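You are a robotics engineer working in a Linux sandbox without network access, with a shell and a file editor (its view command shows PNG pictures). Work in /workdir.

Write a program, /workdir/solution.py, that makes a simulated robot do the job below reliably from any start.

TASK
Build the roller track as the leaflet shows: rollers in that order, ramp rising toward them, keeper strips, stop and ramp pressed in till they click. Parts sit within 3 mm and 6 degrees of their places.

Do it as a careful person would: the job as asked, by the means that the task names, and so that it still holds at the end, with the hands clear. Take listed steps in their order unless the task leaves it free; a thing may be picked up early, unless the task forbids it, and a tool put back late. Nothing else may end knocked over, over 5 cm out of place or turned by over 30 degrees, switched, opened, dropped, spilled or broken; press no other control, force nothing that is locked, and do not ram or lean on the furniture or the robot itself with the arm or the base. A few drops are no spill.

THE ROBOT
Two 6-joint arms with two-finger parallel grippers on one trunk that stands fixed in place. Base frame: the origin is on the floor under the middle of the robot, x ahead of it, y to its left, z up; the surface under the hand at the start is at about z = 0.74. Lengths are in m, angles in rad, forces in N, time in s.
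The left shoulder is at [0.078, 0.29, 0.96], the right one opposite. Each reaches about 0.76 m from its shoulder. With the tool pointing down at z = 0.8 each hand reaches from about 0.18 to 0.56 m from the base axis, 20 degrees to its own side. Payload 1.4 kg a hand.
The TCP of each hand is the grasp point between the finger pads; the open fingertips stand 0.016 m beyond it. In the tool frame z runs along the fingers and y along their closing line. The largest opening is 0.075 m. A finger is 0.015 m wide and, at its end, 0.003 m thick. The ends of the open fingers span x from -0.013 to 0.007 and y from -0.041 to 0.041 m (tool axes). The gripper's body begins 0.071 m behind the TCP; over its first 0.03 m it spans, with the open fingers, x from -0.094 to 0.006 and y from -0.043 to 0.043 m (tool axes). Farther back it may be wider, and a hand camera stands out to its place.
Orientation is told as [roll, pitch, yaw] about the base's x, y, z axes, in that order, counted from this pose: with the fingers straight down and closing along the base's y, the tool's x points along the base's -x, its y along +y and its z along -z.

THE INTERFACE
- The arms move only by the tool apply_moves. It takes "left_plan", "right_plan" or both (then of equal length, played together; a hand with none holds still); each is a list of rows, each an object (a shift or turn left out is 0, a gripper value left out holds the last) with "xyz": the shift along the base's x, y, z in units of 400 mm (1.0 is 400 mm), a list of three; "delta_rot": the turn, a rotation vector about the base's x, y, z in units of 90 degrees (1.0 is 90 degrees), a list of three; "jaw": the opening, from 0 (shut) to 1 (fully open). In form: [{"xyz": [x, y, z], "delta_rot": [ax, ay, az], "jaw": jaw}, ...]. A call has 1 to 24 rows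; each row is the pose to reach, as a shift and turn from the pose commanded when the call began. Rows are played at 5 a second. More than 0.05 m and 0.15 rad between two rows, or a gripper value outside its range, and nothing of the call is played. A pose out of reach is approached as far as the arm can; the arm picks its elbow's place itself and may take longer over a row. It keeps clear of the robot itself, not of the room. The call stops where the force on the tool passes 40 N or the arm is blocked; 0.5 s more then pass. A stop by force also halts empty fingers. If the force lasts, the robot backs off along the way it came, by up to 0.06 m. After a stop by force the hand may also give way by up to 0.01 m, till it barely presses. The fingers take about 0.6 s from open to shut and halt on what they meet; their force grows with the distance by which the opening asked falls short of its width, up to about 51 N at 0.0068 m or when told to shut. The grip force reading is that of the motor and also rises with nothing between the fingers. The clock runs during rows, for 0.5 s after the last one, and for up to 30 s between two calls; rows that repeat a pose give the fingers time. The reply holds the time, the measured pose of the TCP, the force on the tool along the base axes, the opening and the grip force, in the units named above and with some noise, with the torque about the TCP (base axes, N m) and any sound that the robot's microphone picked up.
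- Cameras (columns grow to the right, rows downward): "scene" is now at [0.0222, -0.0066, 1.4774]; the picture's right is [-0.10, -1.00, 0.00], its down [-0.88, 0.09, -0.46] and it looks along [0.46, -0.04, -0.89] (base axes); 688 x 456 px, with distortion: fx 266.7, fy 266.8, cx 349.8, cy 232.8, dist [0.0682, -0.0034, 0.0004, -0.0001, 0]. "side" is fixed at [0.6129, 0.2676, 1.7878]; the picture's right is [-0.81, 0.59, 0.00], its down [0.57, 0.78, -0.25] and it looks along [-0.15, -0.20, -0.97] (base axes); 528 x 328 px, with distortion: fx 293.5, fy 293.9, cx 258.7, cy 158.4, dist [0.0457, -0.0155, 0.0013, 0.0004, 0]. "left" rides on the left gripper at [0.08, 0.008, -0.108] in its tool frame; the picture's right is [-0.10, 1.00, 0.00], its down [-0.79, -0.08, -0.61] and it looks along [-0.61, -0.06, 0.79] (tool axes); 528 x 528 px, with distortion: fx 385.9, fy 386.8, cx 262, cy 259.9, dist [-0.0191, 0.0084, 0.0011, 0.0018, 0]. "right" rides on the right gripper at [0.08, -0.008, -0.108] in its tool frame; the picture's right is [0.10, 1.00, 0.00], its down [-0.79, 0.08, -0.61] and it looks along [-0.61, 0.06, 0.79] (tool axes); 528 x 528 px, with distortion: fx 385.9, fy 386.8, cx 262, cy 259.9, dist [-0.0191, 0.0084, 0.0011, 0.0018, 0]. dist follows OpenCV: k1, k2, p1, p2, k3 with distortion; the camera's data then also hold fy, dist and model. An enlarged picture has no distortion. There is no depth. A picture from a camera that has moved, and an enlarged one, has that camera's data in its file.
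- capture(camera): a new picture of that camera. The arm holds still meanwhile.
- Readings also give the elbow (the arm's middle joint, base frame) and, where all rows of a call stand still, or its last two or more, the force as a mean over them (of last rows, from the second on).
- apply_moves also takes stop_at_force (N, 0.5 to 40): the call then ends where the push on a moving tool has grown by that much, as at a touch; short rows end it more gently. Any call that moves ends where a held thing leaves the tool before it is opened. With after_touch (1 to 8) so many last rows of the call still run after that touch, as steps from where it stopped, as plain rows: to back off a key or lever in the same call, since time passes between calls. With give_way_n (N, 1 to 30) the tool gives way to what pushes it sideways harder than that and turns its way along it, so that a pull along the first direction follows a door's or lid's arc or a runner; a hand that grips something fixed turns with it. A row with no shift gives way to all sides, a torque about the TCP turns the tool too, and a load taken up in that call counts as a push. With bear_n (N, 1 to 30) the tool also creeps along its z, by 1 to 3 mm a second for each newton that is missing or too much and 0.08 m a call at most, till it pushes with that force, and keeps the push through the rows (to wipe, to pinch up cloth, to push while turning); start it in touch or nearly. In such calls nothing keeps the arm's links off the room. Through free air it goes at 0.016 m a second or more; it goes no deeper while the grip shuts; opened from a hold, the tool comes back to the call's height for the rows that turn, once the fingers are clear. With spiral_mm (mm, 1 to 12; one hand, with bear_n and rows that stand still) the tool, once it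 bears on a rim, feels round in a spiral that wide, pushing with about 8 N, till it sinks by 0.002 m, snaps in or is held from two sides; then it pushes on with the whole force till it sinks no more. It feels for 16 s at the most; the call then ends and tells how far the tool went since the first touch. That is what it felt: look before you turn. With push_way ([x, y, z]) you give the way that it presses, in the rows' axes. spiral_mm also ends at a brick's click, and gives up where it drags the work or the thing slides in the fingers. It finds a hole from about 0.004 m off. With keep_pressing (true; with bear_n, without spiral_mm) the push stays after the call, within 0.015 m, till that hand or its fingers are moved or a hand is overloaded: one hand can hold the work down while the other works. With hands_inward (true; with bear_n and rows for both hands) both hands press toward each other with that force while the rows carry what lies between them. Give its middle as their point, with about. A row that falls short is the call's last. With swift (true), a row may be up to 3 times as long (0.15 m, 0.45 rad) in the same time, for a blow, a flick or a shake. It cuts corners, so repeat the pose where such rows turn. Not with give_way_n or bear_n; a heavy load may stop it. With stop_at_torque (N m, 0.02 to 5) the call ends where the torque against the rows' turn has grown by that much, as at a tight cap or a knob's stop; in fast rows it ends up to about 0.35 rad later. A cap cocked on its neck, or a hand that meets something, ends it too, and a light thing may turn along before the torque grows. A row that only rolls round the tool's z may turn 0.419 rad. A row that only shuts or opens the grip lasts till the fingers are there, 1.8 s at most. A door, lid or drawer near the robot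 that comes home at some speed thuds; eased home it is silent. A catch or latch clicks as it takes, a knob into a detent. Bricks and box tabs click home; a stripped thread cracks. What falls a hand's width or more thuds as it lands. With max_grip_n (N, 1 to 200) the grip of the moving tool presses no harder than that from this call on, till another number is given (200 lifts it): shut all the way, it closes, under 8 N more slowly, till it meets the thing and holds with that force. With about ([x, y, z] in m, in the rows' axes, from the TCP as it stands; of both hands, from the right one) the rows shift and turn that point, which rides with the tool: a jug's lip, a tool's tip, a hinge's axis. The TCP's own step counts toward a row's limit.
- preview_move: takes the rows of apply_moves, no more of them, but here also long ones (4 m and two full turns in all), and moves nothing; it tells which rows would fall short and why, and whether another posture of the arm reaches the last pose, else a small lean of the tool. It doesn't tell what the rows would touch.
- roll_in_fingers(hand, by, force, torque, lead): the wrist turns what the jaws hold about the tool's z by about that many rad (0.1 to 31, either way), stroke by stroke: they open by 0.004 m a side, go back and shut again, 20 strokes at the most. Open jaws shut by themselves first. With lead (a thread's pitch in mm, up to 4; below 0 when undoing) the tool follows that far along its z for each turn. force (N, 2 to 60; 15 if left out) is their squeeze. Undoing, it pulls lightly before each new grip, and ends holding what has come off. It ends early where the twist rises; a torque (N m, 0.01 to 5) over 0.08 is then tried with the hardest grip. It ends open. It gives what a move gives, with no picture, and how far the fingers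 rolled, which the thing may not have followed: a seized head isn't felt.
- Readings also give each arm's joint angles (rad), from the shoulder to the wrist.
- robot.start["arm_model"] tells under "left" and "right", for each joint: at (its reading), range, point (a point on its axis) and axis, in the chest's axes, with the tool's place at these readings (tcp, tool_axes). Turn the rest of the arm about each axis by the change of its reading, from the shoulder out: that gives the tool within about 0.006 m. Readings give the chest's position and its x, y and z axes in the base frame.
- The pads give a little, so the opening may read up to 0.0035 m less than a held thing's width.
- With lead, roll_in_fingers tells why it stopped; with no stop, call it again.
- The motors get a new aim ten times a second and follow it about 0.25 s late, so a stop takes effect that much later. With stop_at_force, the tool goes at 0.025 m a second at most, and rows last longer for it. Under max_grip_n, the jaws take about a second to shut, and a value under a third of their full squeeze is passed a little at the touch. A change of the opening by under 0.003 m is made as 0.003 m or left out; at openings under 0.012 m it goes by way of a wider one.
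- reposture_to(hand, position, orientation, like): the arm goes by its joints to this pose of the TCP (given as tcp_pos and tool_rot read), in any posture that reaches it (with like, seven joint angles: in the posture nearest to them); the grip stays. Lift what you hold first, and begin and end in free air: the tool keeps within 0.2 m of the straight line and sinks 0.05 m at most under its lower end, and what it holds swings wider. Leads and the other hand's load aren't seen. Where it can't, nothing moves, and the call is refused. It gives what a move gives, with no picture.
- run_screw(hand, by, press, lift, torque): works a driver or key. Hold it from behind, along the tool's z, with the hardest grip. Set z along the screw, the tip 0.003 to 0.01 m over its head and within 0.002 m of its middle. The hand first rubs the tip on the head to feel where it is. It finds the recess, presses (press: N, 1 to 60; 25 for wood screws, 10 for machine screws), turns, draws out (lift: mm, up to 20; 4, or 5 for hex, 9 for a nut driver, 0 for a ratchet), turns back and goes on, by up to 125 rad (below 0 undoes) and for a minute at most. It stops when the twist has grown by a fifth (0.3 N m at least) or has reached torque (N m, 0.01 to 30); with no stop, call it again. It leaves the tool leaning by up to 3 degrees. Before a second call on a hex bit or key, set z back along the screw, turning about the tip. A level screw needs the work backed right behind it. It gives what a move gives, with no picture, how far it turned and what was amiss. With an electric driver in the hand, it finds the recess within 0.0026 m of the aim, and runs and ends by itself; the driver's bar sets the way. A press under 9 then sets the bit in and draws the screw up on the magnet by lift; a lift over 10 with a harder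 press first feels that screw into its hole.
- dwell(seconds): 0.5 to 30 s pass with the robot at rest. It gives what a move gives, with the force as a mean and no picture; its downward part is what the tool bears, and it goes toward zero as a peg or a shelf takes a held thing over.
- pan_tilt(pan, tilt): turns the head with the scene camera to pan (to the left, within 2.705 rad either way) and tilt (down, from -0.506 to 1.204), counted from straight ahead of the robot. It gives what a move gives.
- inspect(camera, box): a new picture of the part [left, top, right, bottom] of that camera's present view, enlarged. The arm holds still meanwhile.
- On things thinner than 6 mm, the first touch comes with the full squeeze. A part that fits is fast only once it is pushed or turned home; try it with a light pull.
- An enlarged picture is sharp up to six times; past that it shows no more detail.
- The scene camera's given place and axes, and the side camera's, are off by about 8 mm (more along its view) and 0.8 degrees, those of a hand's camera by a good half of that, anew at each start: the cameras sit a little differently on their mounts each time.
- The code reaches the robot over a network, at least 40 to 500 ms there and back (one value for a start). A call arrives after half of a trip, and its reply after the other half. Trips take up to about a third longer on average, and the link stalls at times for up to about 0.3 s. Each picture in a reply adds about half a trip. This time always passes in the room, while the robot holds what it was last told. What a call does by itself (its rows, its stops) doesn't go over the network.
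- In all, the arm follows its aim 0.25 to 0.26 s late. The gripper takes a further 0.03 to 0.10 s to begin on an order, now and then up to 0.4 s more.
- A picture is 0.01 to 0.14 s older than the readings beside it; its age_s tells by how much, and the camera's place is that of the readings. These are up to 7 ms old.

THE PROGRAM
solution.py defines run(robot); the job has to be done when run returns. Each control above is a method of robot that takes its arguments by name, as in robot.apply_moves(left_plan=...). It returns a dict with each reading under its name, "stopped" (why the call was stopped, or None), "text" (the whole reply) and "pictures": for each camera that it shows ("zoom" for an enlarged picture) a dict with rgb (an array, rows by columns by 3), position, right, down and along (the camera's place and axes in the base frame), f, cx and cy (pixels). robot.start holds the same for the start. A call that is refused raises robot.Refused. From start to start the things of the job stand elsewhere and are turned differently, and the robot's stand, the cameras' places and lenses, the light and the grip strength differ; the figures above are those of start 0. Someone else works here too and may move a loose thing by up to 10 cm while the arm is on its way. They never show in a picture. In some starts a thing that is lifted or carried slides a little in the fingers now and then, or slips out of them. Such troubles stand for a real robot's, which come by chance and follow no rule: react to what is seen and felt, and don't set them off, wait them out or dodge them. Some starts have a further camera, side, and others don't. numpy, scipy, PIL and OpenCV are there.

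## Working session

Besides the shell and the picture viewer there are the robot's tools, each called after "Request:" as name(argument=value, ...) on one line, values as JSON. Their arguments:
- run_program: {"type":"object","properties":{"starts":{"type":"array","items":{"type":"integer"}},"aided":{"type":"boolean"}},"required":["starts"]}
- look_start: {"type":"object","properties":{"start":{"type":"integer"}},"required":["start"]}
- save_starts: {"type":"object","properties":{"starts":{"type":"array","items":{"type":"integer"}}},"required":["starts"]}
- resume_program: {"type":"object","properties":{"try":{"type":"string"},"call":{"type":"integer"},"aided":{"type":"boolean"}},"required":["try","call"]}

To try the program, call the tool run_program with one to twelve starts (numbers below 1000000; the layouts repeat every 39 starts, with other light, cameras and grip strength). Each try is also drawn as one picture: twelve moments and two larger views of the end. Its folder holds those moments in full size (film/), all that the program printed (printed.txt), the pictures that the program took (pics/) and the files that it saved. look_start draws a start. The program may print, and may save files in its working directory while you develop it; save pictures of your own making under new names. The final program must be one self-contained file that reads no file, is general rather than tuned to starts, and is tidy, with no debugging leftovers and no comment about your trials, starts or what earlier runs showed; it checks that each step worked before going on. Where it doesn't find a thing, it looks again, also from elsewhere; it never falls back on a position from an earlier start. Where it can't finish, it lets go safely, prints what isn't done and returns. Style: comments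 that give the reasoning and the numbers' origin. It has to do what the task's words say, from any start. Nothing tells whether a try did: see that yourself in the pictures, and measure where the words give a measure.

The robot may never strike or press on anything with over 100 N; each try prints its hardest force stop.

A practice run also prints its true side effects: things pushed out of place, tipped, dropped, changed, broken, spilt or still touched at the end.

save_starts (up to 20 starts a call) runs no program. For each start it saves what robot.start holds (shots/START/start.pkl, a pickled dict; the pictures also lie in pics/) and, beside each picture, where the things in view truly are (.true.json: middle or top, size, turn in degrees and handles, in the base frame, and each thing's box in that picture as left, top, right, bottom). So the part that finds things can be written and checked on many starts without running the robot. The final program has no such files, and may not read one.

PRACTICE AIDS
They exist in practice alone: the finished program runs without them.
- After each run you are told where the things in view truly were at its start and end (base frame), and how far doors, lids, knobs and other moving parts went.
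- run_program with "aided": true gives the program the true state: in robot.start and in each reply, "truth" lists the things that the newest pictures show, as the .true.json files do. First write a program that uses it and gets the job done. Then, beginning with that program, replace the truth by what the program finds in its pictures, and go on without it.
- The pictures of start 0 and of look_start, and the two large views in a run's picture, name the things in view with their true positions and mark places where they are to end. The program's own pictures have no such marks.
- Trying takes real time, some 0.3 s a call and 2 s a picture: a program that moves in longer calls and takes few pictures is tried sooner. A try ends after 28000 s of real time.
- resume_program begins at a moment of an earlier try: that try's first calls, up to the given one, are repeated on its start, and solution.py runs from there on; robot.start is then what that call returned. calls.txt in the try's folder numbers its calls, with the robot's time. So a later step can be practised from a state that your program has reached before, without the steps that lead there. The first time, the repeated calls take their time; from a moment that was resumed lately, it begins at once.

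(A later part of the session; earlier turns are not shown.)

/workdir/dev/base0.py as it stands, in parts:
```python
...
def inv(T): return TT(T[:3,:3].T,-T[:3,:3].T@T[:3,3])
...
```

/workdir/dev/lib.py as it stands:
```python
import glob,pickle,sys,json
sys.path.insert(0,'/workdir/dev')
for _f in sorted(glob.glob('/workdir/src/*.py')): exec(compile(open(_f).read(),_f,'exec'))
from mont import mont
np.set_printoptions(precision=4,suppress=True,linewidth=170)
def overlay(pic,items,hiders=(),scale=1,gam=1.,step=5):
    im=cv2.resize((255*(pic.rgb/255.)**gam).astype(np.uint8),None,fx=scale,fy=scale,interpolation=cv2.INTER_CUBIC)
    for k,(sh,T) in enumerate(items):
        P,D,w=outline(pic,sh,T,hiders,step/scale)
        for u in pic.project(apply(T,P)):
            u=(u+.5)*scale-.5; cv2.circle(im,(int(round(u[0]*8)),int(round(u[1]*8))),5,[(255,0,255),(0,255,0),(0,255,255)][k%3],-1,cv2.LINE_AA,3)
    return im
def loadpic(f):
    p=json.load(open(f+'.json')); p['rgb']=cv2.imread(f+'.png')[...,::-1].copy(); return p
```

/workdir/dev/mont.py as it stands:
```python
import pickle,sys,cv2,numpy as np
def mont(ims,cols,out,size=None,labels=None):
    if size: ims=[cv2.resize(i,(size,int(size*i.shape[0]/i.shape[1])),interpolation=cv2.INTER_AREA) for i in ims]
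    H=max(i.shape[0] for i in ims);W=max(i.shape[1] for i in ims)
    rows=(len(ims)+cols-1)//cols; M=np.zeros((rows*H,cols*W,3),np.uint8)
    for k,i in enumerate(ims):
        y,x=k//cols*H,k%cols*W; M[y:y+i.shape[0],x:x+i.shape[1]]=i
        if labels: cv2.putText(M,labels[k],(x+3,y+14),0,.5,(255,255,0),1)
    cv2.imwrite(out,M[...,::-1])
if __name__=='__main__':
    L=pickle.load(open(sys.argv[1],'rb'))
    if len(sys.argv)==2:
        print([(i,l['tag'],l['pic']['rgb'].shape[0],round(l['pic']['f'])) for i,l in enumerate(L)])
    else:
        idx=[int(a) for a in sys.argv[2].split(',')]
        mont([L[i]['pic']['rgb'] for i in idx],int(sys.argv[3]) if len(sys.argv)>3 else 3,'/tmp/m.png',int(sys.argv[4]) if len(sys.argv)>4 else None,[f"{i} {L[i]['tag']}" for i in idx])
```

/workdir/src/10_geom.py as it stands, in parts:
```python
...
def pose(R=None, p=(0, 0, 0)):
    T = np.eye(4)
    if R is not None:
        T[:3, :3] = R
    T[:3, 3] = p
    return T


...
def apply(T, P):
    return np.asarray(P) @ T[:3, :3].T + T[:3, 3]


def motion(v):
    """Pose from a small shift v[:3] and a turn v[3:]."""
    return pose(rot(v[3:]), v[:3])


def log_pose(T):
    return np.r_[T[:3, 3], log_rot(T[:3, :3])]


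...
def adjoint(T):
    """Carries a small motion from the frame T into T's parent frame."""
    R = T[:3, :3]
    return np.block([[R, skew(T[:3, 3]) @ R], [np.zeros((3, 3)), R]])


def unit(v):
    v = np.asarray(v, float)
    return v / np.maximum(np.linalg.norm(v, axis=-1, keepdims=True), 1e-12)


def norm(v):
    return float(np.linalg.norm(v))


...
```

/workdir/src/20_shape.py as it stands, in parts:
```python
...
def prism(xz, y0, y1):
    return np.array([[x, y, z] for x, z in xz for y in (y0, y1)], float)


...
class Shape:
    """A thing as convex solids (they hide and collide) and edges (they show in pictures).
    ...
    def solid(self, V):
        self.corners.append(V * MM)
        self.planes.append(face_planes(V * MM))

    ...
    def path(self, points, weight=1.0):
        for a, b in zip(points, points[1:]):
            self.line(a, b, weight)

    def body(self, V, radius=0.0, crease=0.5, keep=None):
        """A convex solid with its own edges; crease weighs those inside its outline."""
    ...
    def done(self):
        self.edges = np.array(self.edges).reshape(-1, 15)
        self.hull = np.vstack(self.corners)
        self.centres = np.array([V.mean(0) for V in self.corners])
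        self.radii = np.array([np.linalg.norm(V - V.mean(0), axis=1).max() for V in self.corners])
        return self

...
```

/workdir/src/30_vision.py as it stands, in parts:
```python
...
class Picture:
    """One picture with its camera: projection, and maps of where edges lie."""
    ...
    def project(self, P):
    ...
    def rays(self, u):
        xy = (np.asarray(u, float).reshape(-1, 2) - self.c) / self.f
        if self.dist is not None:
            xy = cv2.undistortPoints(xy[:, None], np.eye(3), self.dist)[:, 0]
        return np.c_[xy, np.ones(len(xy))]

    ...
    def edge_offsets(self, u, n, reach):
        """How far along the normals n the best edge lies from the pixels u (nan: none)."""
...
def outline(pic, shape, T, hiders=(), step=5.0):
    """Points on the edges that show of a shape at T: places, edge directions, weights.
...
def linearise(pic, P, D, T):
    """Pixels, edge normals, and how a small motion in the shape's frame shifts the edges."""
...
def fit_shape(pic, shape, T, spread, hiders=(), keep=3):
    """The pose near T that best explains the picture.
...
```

View /tmp/m.png

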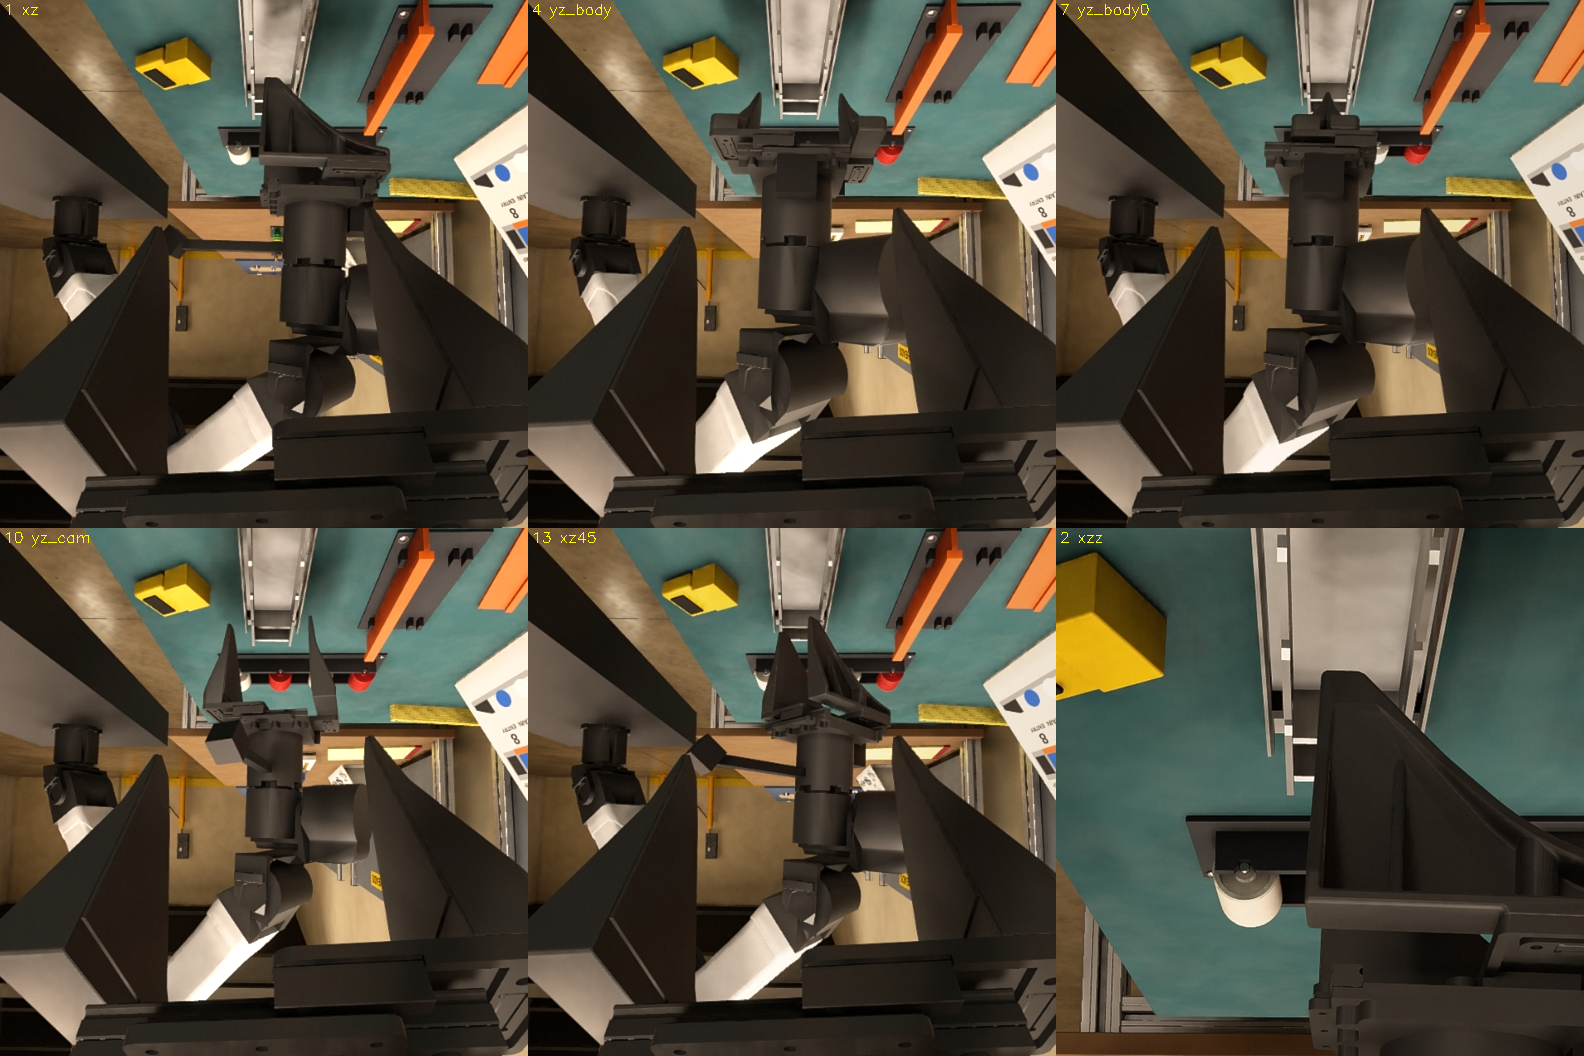

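```bash
cd /workdir && cat > dev/t.py <<'E'
exec(open('dev/lib.py').read())
L=pickle.load(open('runs/007_start0/log.pkl','rb'))
MT={'left':pose(rot([-0.4963,-0.5476,1.6021]),[.08,.0077,-.107]),'right':pose(rot([-0.5335,-0.4839,1.4159]),[.08,-.0079,-.1075])}
for i in range(8,14): print(i,L[i]['cam'],L[i]['r'][L[i]['cam']+'_finger_gap'])
h=L[8]['cam']
def tri(obs):
    A=[];b=[]
    for i,s,u in obs:
        pic=Picture(L[i]['pic'],h); g=L[i]['r'][h+'_finger_gap']
        d=unit(MT[h][:3,:3]@pic.rays(u)[0]); c=MT[h][:3,3]-[0,s*g/2,0]
        d=d*[1,s,1]; c=c*[1,s,1]
        Pm=np.eye(3)-np.outer(d,d); A.append(Pm); b.append(Pm@c)
    x=np.linalg.lstsq(np.vstack(A),np.hstack(b),rcond=None); return x[0]*1e3,np.sqrt(x[1])*1e3
print('tip',tri([(8,-1,(156,201)),(8,1,(377,219)),(10,-1,(1267-1056,205)),(10,1,(1383-1056,214)),(11,-1,(246,736-528)),(11,1,(291,739-528))]))
print('knee',tri([(8,-1,(116,244)),(8,1,(418,268)),(10,-1,(1236-1056,249)),(10,1,(1415-1056,262)),(12,-1,(777-528,781-528)),(12,1,(820-528,785-528))]))
print('shoulder',tri([(10,1,(1535-1056,395)),(11,1,(420,912-528)),(12,1,(914-528,911-528))]))
print('base out',tri([(10,1,(1549-1056,424)),(11,1,(432,948-528)),(12,1,(924-528,947-528))]))
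print('base in',tri([(8,1,(488,425)),(9,1,(971-528,423)),(10,1,(1452-1056,421)),(11,1,(334,947-528)),(12,1,(824-528,947-528))]))
print('pad end',tri([(8,1,(465,390)),(9,1,(952-528,387)),(10,1,(1439-1056,385))]))
print('tip in',tri([(8,-1,(162,222)),(8,1,(366,245)),(9,-1,(716-528,222)),(9,1,(869-528,240))]))
L2=pickle.load(open('runs/008_start0/log.pkl','rb'))
mont([(255*(L2[i]['pic']['rgb']/255.)**.55).astype(np.uint8) for i in (2,5,8,11,14)]+[(255*(L[10]['pic']['rgb']/255.)**.55).astype(np.uint8)],3,'/tmp/m.png')
E
python3 dev/t.py
```

```text
8 right 0.0749
9 right 0.0562
10 right 0.0382
11 right 0.013
12 right 0.0
13 right 0.0
tip (array([14.8129,  0.4106,  4.7815]), array([2.2484]))
knee (array([ 15.7333,   5.6454, -21.8261]), array([2.1756]))
shoulder (array([ 16.8329,  22.8912, -62.5397]), array([1.1735]))
base out (array([ 14.6084,  24.0758, -68.311 ]), array([0.3998]))
base in (array([ 13.5981,   5.2568, -68.3122]), array([0.7918]))
pad end (array([ 10.9394,   5.8851, -58.404 ]), array([0.1276]))
tip in (array([ 9.8957, -3.1466, -1.5806]), array([2.3047]))
```

View /tmp/m.png

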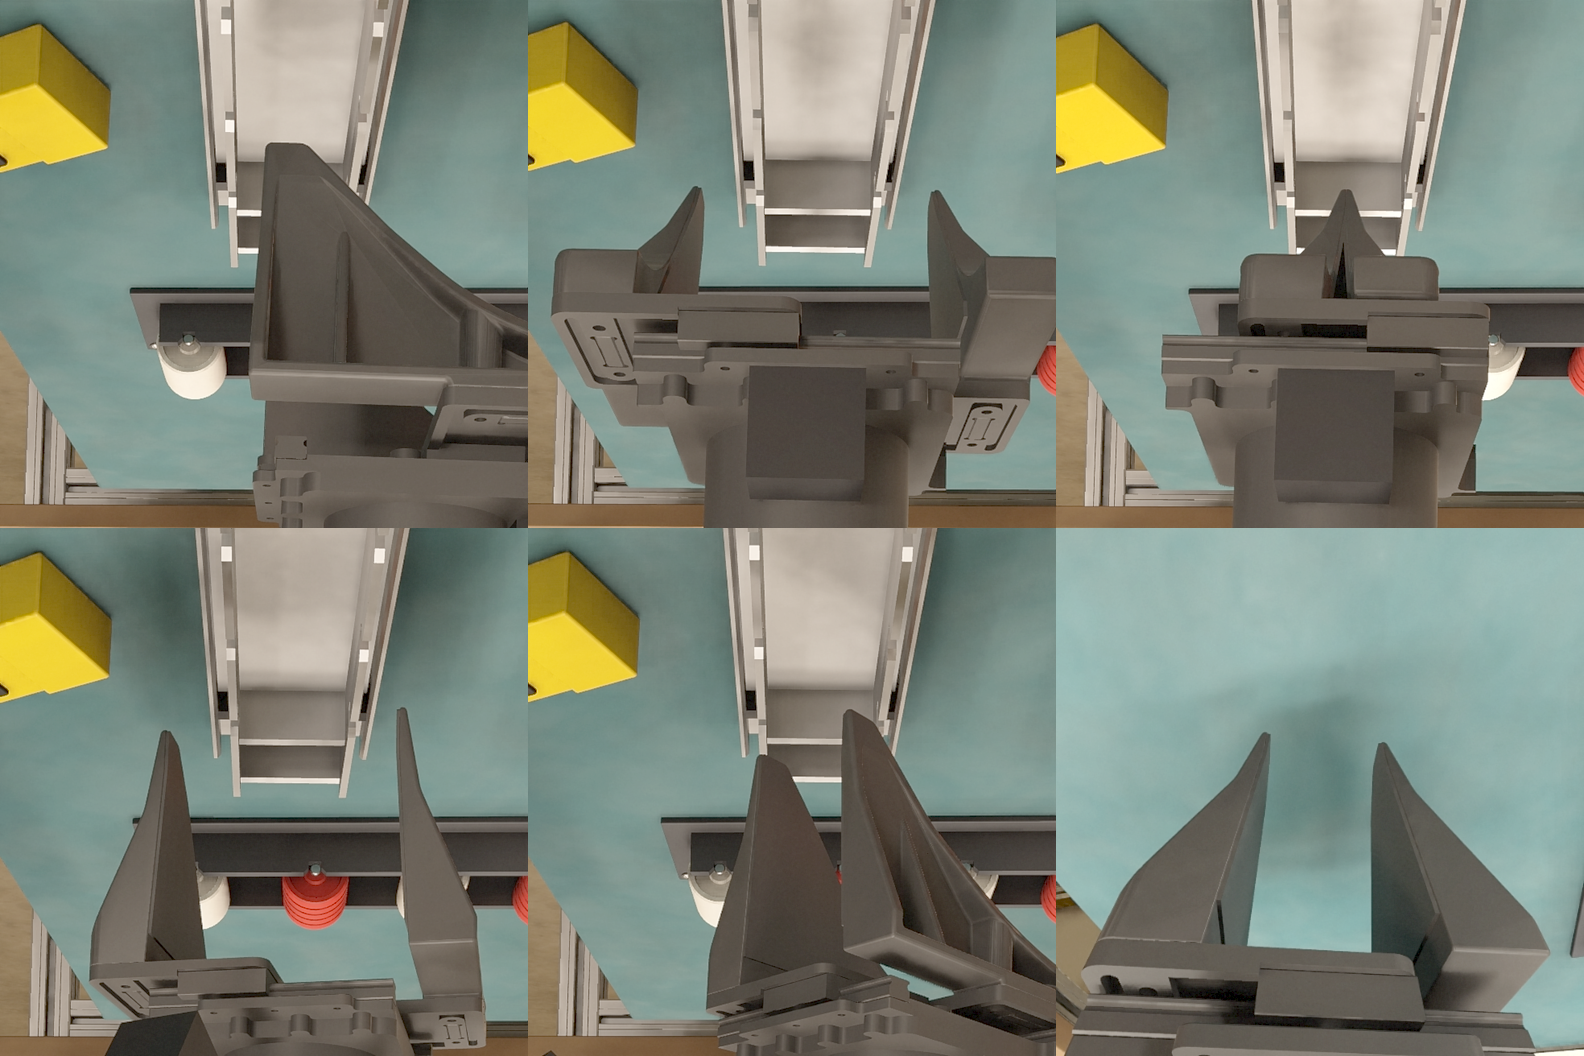

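```bash
cd /workdir && cat > dev/fitdim.py <<'E'
exec(open('/workdir/dev/lib.py').read())
import scipy.sparse as sp, scipy.sparse.linalg as spl
MT={'left':pose(rot([-0.4963,-0.5476,1.6021]),[.08,.0077,-.107]),'right':pose(rot([-0.5335,-0.4839,1.4159]),[.08,-.0079,-.1075])}
def which(sh,P,D):
    E=sh.edges; a=E[:,:3]; d=E[:,3:6]-a; l2=(d*d).sum(1)
    t=np.clip(((P[:,None]-a)*d).sum(2)/l2,0,1); dist=abs(np.linalg.norm(P[:,None]-a-t[...,None]*d,axis=2)-E[:,12])+(abs(D@unit(d).T)<.99999)
    i=dist.argmin(1); return i,t[np.arange(len(i)),i]
def fitdim(model,par,free,obs,groups,reaches=(6,4,3,2,1.5,1.5),sig=3.,step=4.,show=True):
    """obs: dict(pic,g,arg,hid) ; groups: g->[T0,spread,xi]; pose=T0@motion(spread@xi)@obs.get('off')"""
    par=dict(par); p0=dict(par); gi={}; n=len(free)
    for g,v in groups.items():
        if len(v)==2: v.append(np.zeros(v[1].shape[1]))
        gi[g]=n; n+=v[1].shape[1]
    for reach in reaches:
        cache={}; As=[];ms=[];ws=[]
        for o in obs:
            key=o.get('arg')
            if key not in cache:
                mk=lambda q: model(q) if key is None else model(q,key)
                sh=mk(par); cache[key]=sh,[(mk({**par,k:par[k]+.02}).edges-sh.edges)/.02 for k in free]
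            sh,dE=cache[key]; T0,S,xi=groups[o['g']]; off=o.get('off',np.eye(4)); T=T0@motion(S@xi)@off; pic=o['pic']
            P,D,w=outline(pic,sh,T,o.get('hid',()),step)
            if len(P)==0: continue
            u,nn,J=linearise(pic,P,D,T); m=pic.edge_offsets(u,nn,reach*o.get('k',1)); ok=np.isfinite(m); i,t=which(sh,P,D)
            A=np.zeros((len(P),n)); A[:,gi[o['g']]:gi[o['g']]+S.shape[1]]=J@adjoint(inv(off))@S
            E=sh.edges[i]; rad=unit(P-E[:,:3]-(E[:,3:6]-E[:,:3])*t[:,None])
            for k,d in enumerate(dE): A[:,k]=((d[i,:3]*(1-t[:,None])+d[i,3:6]*t[:,None]+d[i,12:13]*rad)*J[:,:3]).sum(1)
            As.append(sp.csr_matrix(A[ok])); ms.append(m[ok]); ws.append(w[ok]/.3**2/max(1,w.sum()/60)); o['share']=(ok*w*np.exp(-.5*(np.nan_to_num(m)/.7)**2)).sum()/w.sum()
        A=sp.vstack(As); m=np.concatenate(ms); w=np.concatenate(ws)
        x0=np.r_[[par[k]-p0[k] for k in free],np.concatenate([v[2] for v in groups.values()])]; pr=np.r_[np.full(len(free),1/sig**2),np.ones(n-len(free))]; x=np.zeros(n)
        for it in range(5):
            ww=w/(1+((m-A@x)/(.35*reach))**2); H=(A.T@sp.diags(ww)@A).toarray()+np.diag(pr); x=np.linalg.solve(H,A.T@(ww*m)-pr*x0)
        for k,f in enumerate(free): par[f]+=x[k]
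        for g,v in groups.items(): v[2]=v[2]+x[gi[g]:gi[g]+len(v[2])]
    sd=np.sqrt(np.diag(np.linalg.inv(H)))
    for o in obs: T0,S,xi=groups[o['g']]; o['T']=T0@motion(S@xi)@o.get('off',np.eye(4))
    if show: print(' '.join('%s=%.2f(%.2f)'%(f,par[f],sd[k]) for k,f in enumerate(free))); print('med res %.2f'%np.median(abs(m-A@x)),'share',np.round(np.percentile([o['share'] for o in obs],[0,10,50,90]),2))
    return par
E
cat > dev/f_finger.py <<'E'
exec(open('/workdir/dev/fitdim.py').read())
def fingers(q,gap):
    s=Shape(); g=gap*500
    for k in(1,-1):
        def sec(z,x0,x1,y0,y1): return [[x,k*(g+y),z] for x in(x0,x1) for y in(y0,y1)]
        xa=lambda z:q['xt']+(q['xb']-q['xt'])*(16-z)/73
        yi=lambda z:max(0,q['zp']-z)*q['yi']/50
        xs=lambda z:q['xs']+(q['xm']-q['xs'])*(16-z)/30
        S=[sec(z,xs(z),xa(z),yi(z),y) for z,y in((q['zt'],q['yt']),(q['zk'],q['yk']),(q['zs'],q['ys']),(q['zb'],q['ys']))]
        # outer side thins toward -x
        for a in S[1:]: a[1][1]=a[0][1]+k*3
        for a,b in zip(S,S[1:]): s.solid(np.array(a+b))
        s.path([S[0][0],S[0][2],S[0][3]],2); s.path([a[3] for a in S]); s.path([a[0] for a in S[:3]]); s.path([a[2] for a in S[1:]],.3)
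    return s.done()
par=dict(xt=4.,xb=7.,zp=-6.,yi=5.,xs=-10.,xm=-32.,zt=16.,yt=1.5,zk=-10.,yk=5.6,zs=-51.,ys=24.,zb=-57.)
def spread(h): return adjoint(MT[h])*([.004,.004,.008]+[.008]*3)
if __name__=='__main__':
    obs=[];G={}
    for s in range(0,39):
        st=pickle.load(open(f'shots/{s}/start.pkl','rb'))
        for h in HANDS:
            pic=Picture(st['pictures'][h],h); f=fit_shape(pic,fingers(par,.075),inv(MT[h]),spread(h)); pic._nearest=None
            xi=np.linalg.solve(spread(h),log_pose(MT[h]@f.T)); G[s,h]=[inv(MT[h]),spread(h),xi]; obs.append(dict(pic=pic,g=(s,h),arg=.075))
    L=pickle.load(open('runs/007_start0/log.pkl','rb'))
    for i,g in zip(range(8,14),(.075,.0562,.0382,.013,0,0)): obs.append(dict(pic=Picture(L[i]['pic'],'right'),g=(0,'right'),arg=g))
    par=fitdim(fingers,par,list(par),obs,G,sig=4)
    X=np.array([v[2]*([4,4,8]+[.008/DEG]*3) for v in G.values()]); print(X.mean(0),X.std(0),X[::2].mean(0),X[1::2].mean(0),X[:2])
    mont([overlay(o['pic'],[(fingers(par,o['arg']),o['T'])],gam=.6) for o in (obs[0],obs[11],obs[-6],obs[-4],obs[-2],obs[-1])],3,'/tmp/m.png')
E
time python3 dev/f_finger.py
```

```text
xt=5.67(0.59) xb=9.22(0.58) zp=3.99(0.72) yi=2.34(0.02) xs=-6.98(1.00) xm=-31.75(1.00) zt=15.84(0.68) yt=2.69(0.02) zk=-12.49(0.68) yk=6.58(0.02) zs=-55.32(0.68) ys=22.12(0.04) zb=-57.00(4.00)
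med res 0.18 share [0.22 0.75 0.81 0.83]
[-0.042  -0.1464 -0.4199  0.0105 -0.1     0.074 ] [2.2665 2.2393 5.4292 0.2716 0.4243 0.2541] [ 0.8553 -0.0103 -0.5271  0.0119 -0.4025  0.0604] [-0.9393 -0.2825 -0.3128  0.0091  0.2025  0.0875] [[ 0.6106  0.6853 -1.8608  0.14   -0.1963 -0.0894]
 [ 1.0867 -1.3284 -8.4115 -0.019   0.2204  0.1044]]
real	0m14.025s
user	0m13.332s
sys	0m1.006s
```

View /tmp/m.png

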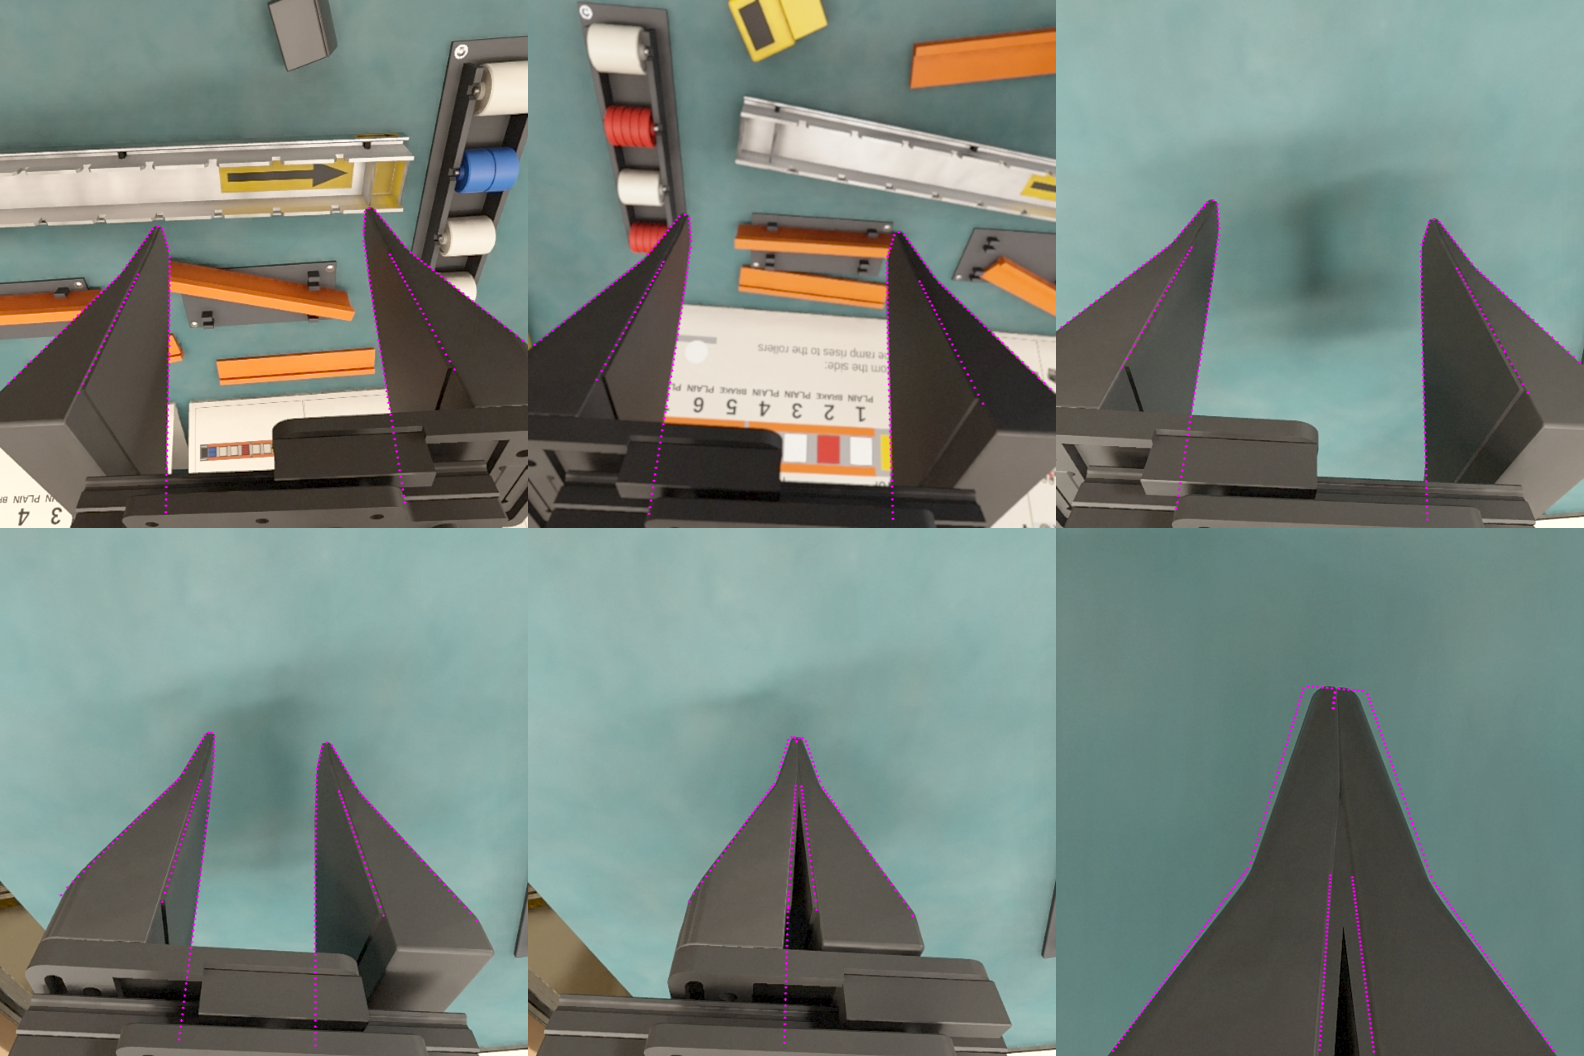

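```bash
cd /workdir && cat > dev/t.py <<'E'
exec(open('/workdir/dev/fitdim.py').read())
L=pickle.load(open('runs/008_start0/log.pkl','rb'))
def gripper(gap):
    s=Shape(); g=gap*500
    prof=[(16,-8,5.7,0,2.7),(-12.5,-31,7,.8,6.6),(-36,-58,8,1.9,15),(-50,-94,9,2.5,22),(-60,-94,9,2.5,23)]
    for k in(1,-1):
        S=[[[x,k*(g+y),z] for x in(x0,x1) for y in(y0,y1)] for z,x0,x1,y0,y1 in prof]
        for a,b in zip(S,S[1:]): s.body(np.array(a+b))
    s.body(box(-94,6,-43,43,-85,-71))
    s.body(np.array([[-44+29*np.cos(a),29*np.sin(a),z] for a in np.arange(12)*np.pi/6 for z in(-85,-200)]))
    s.body(apply(pose(MT['right'][:3,:3],MT['right'][:3,3]*1e3),box(-12,12,-12,12,-24,0)))
    return s.done()
ims=[]
for i in (1,2,4,10,13,7):
    l=L[i]; pic=Picture(l['pic'],'left'); own=Picture(l['own'],'right'); T=inv(pic.told)@own.told@inv(MT['right'])
    G=gripper(l['r']['right_finger_gap'])
    f=fit_shape(pic,G,T,np.diag([.015]*3+[.04]*3)); print(f.share,log_pose(inv(T)@f.T))
    im=overlay(pic,[(G,f.T)],gam=.6,scale=1 if i==2 else 2)
    if i!=2:
        u=(pic.project(apply(f.T,[-.02,0,-.07]))*2).astype(int); im=im[max(0,u[1]-264):u[1]+264,max(0,u[0]-264):u[0]+264]
    ims.append(im)
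mont(ims,3,'/tmp/m.png')
E
python3 dev/t.py
```

```text
0.477356499709919 [-0.0054 -0.0126 -0.0077 -0.0303 -0.0909  0.0151]
0.2686471089414857 [-0.0058 -0.0159 -0.0183 -0.0245 -0.0791  0.0445]
0.45289234220720737 [ 0.0018 -0.0068 -0.0113  0.0925  0.0118  0.0331]
0.4117213991744537 [-0.006   0.006  -0.0023 -0.1096  0.0406  0.0295]
0.4391475828809739 [-0.009  -0.0008 -0.0073 -0.0864 -0.0586  0.0223]
0.45626425593303593 [ 0.0102 -0.006  -0.0022  0.0906 -0.0309  0.0299]
```

View /tmp/m.png

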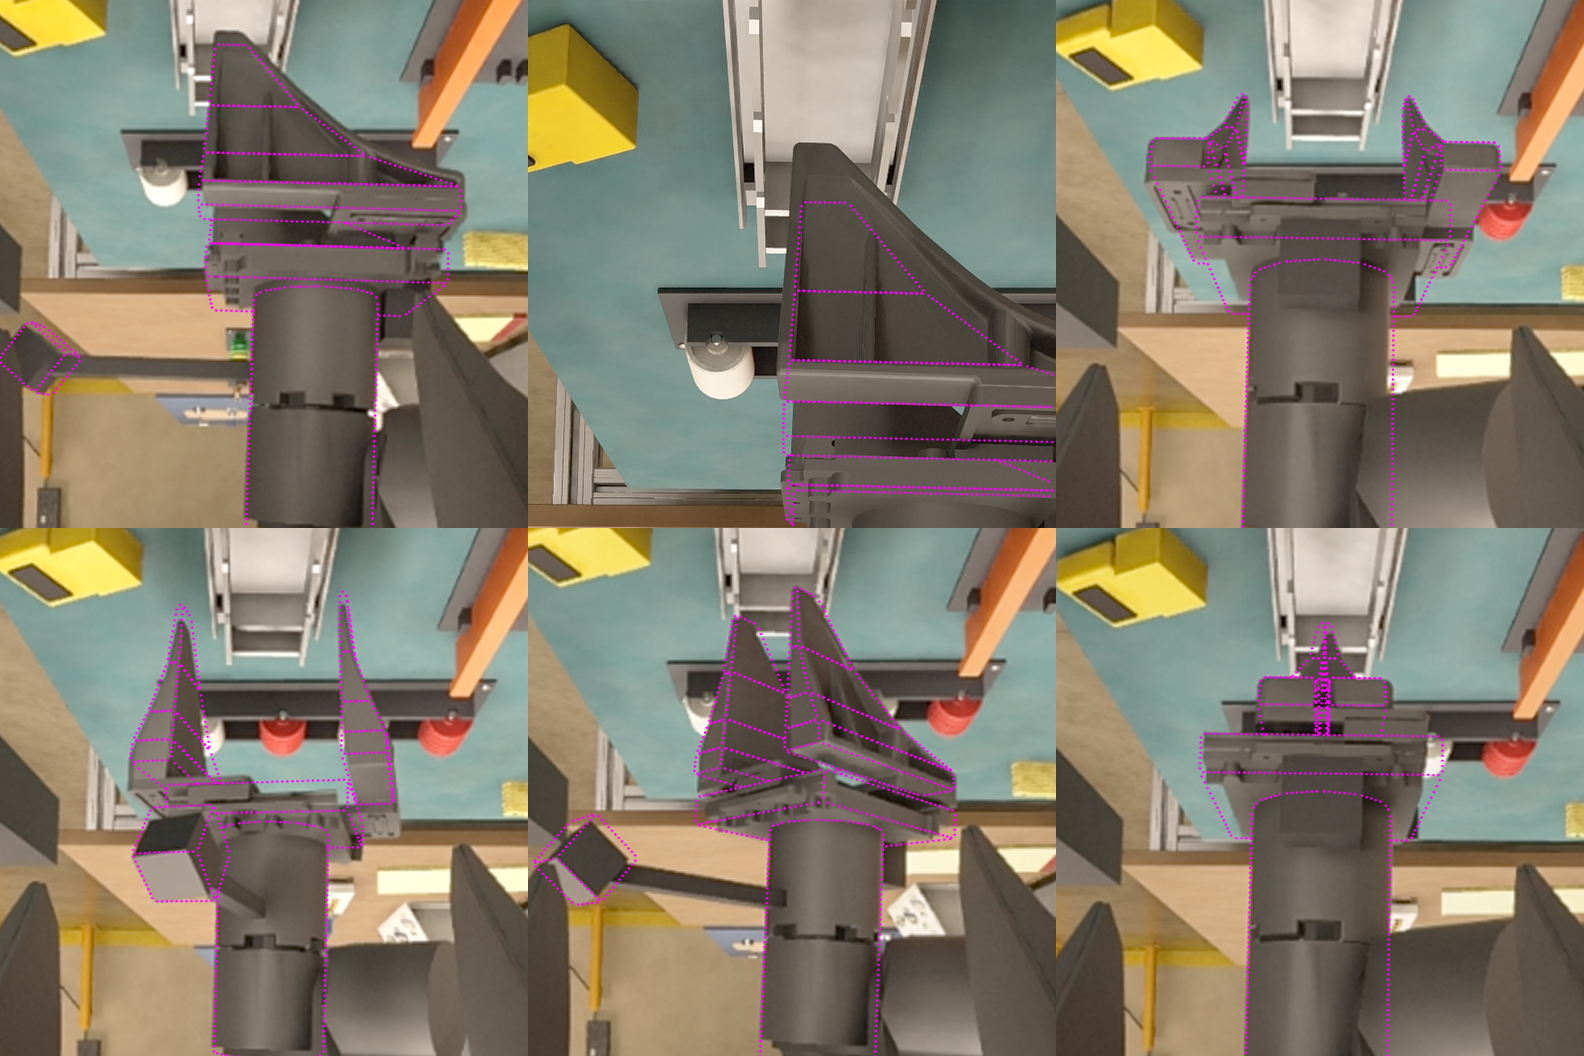

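```bash
cd /workdir
cat > dev/t.py <<'E'
exec(open('/workdir/dev/fitdim.py').read())
L=pickle.load(open('runs/004_start0/log.pkl','rb'));L2=pickle.load(open('runs/007_start0/log.pkl','rb'))
g=lambda l,gam=.6:(255*(l['pic']['rgb']/255.)**gam).astype(np.uint8)
mont([g(L[9],1),g(L[11],1),g(L2[22],1),g(L[25]),g(L[27]),g(L[29])],3,'/tmp/m.png')
print([(i,l['tag'],l['cam']) for i,l in enumerate(L)])
E
python3 dev/t.py
```

```text
[(0, 'chR_end', 'right'), (1, 'chR_end', 'right'), (2, 'chR_near', 'right'), (3, 'chR_near', 'right'), (4, 'chR_near', 'right'), (5, 'chR_low', 'right'), (6, 'chR_low', 'right'), (7, 'chR_in', 'right'), (8, 'chR_in', 'right'), (9, 'stop1', 'right'), (10, 'stop1', 'right'), (11, 'stop2', 'right'), (12, 'stop2', 'right'), (13, 'stop3', 'right'), (14, 'stop3', 'right'), (15, 'roll_r', 'right'), (16, 'roll_r', 'right'), (17, 'roll_r2', 'right'), (18, 'roll_r2', 'right'), (19, 'strip_end', 'right'), (20, 'strip_end', 'right'), (21, 'chL_end', 'left'), (22, 'chL_end', 'left'), (23, 'chL_in', 'left'), (24, 'chL_in', 'left'), (25, 'ramp1', 'left'), (26, 'ramp1', 'left'), (27, 'ramp2', 'left'), (28, 'ramp2', 'left'), (29, 'ramp3', 'left'), (30, 'ramp3', 'left'), (31, 'roll_b', 'left'), (32, 'roll_b', 'left'), (33, 'holder', 'left'), (34, 'holder', 'left')]
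```

View /tmp/m.png

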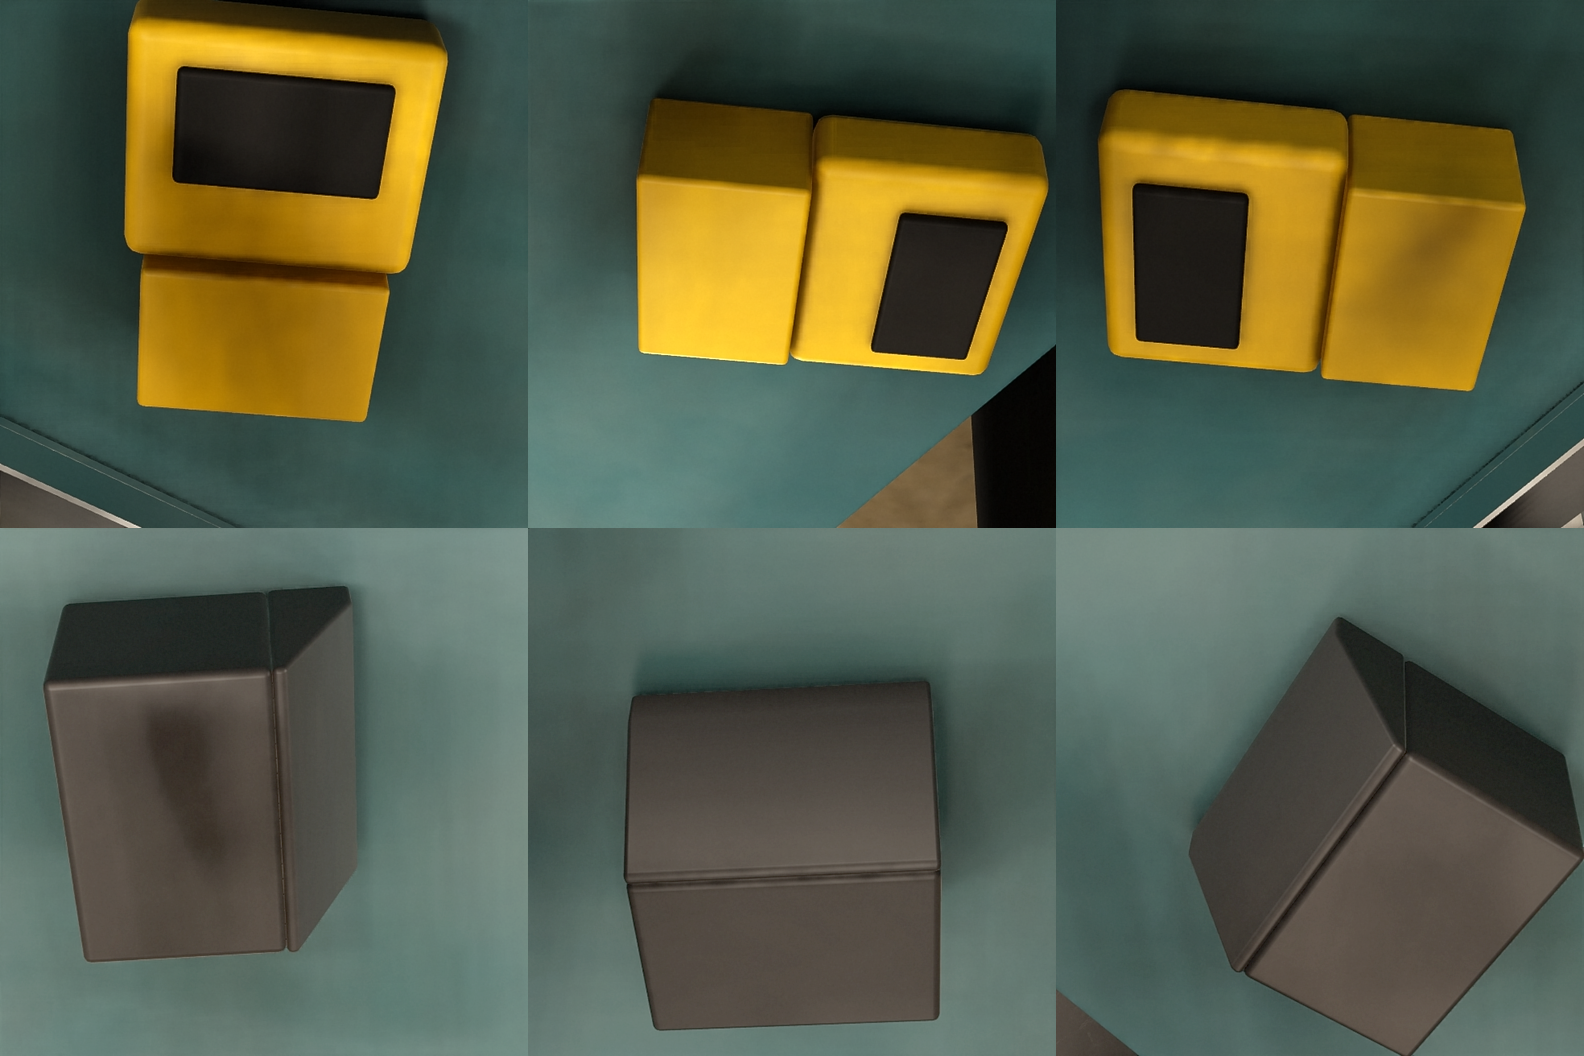

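```bash
cd /workdir && cat > dev/f_parts.py <<'E'
exec(open('/workdir/dev/fitdim.py').read())
from scipy.optimize import least_squares
L=pickle.load(open('runs/004_start0/log.pkl','rb'));L2=pickle.load(open('runs/007_start0/log.pkl','rb'))
def pnp(pic,P,u):
    P=np.array(P,float)*MM; r=pic.rays(u)[:,:2]
    ok,rv,t=cv2.solvePnP(P,np.ascontiguousarray(r),np.eye(3),None,flags=cv2.SOLVEPNP_SQPNP); T=pose(rot(rv[:,0]),t[:,0]); print(np.round(pic.project(apply(T,P))-u).ravel()); return T
S=np.diag([.01]*3+[.1]*3)
def stop(q):
    s=Shape(); s.body(box(-11.5,11.5,-q['fy'],q['fy'],0,q['fz']),q['r1']); s.body(box(q['hx0'],q['hx1'],-25,25,q['fz'],70),q['r2'],.0); s.body(box(q['hx1'],q['px'],-q['py'],q['py'],q['p0'],q['p1']),.5,0)
    return s.done()
def ramp(q):
    s=Shape(); s.body(box(-q['x'],q['x'],-21.5,21.5,0,q['z0']),q['r1']); s.body(prism([(-q['x'],q['z0']),(q['x'],q['z0']),(q['x'],q['z0']+q['dz']),(-q['x'],q['z1'])],-21.5,21.5),q['r2'])
    return s.done()
if __name__=='__main__':
    ps=[Picture(l['pic'],'r') for l in (L[9],L[11],L2[22])]
    Ts=[pnp(ps[0],[(11.5,21.5,0),(11.5,-21.5,0),(11.5,-21.5,29),(11.5,21.5,29),(10,-25,70),(10,25,70),(-10,-25,70)],[(138,405),(366,421),(389,290),(140,270),(447,58),(128,35),(435,8)]) if 0 else
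        pnp(ps[0],[(11.5,-21.5,0),(11.5,21.5,0),(11.5,21.5,29),(11.5,-21.5,29),(10,25,70),(10,-25,70),(-10,25,70)],[(138,405),(366,421),(389,290),(140,270),(447,58),(128,35),(435,8)]),
        pnp(ps[1],[(11.5,-21.5,0),(-11.5,-21.5,0),(11.5,21.5,0),(11.5,21.5,29),(10,25,70),(10,-25,70),(-10,-25,70)],[(110,177),(124,98),(111,353),(259,365),(455,377),(522,185),(512,130)]),
        pnp(ps[2],[(11.5,21.5,0),(-11.5,21.5,0),(11.5,-21.5,0),(11.5,-21.5,29),(10,-25,70),(10,25,70),(-10,25,70)],[(470,208),(456,129),(418,391),(266,378),(53,358),(41,140),(58,88)])]
    obs=[dict(pic=p,g=i,k=1.5) for i,p in enumerate(ps)]; G={i:[T,S] for i,T in enumerate(Ts)}
    par=dict(fy=21.5,fz=29.,r1=1.,hx0=-10.,hx1=10.,r2=3.,px=11.5,py=17.,p0=46.,p1=64.)
    par=fitdim(stop,par,list(par),obs,G,reaches=(12,8,6,4,3,2)); ims=[overlay(o['pic'],[(stop(par),o['T'])]) for o in obs]
    ps=[Picture(l['pic'],'r') for l in (L[25],L[27],L[29])]
    Ts=[pnp(ps[0],[(14.5,-21.5,0),(14.5,21.5,0),(-14.5,-21.5,0),(14.5,-21.5,27),(14.5,21.5,27),(-14.5,-21.5,41)],[(45,156),(86,434),(65,76),(272,141),(287,423),(348,58)]),
        pnp(ps[1],[(14.5,-21.5,0),(14.5,21.5,0),(14.5,-21.5,27),(14.5,21.5,27),(-14.5,-21.5,41),(-14.5,21.5,41)],[(127,502),(411,492),(98,355),(413,343),(104,168),(402,153)]),
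        pnp(ps[2],[(14.5,21.5,0),(14.5,-21.5,27),(14.5,21.5,27),(-14.5,21.5,0),(-14.5,21.5,41),(-14.5,-21.5,41)],[(527,325),(187,445),(350,224),(508,226),(283,88),(133,322)])]
    obs=[dict(pic=p,g=i,k=1.5) for i,p in enumerate(ps)]; G={i:[T,S] for i,T in enumerate(Ts)}
    par=dict(x=14.5,z0=27.,dz=1.5,z1=41.,r1=1.,r2=.5)
    par=fitdim(ramp,par,list(par),obs,G,reaches=(12,8,6,4,3,2)); ims+=[overlay(o['pic'],[(ramp(par),o['T'])],gam=.6) for o in obs]
    mont(ims,3,'/tmp/m.png')
E
python3 dev/f_parts.py
```

```text
[ 2. -0. -1. -2. -1. -0.  2.  3.  4. -1. -5. -4. -0.  4.]
[  2.   1.  -0.  -0.   2.  -1.  -1.  -2.  -0.   6.   1.   6.  -4. -10.]
[ -3.   1.   0.   1.  -1.  -1.   1.  -1.   2.   7.  -1.   4.   2. -11.]
fy=21.63(0.02) fz=29.19(0.03) r1=0.30(0.06) hx0=-9.67(0.07) hx1=9.20(0.07) r2=4.16(0.13) px=10.40(0.06) py=16.94(0.02) p0=45.50(0.03) p1=63.99(0.03)
med res 0.15 share [0.75 0.77 0.85 0.87]
[ 7. -1.  6.  5. -1. -1. -6. -1. -8.  2.  2. -3.]
[-2.  2.  0.  1.  2.  1. -2. -0.  4. -2. -3. -2.]
[-3. -3.  3.  9.  3. -5.  2.  7. -7.  0.  2. -8.]
x=14.45(0.03) z0=28.24(0.03) dz=1.15(0.03) z1=39.94(0.03) r1=0.78(0.08) r2=-0.21(0.01)
med res 0.44 share [0.44 0.47 0.61 0.69]
```

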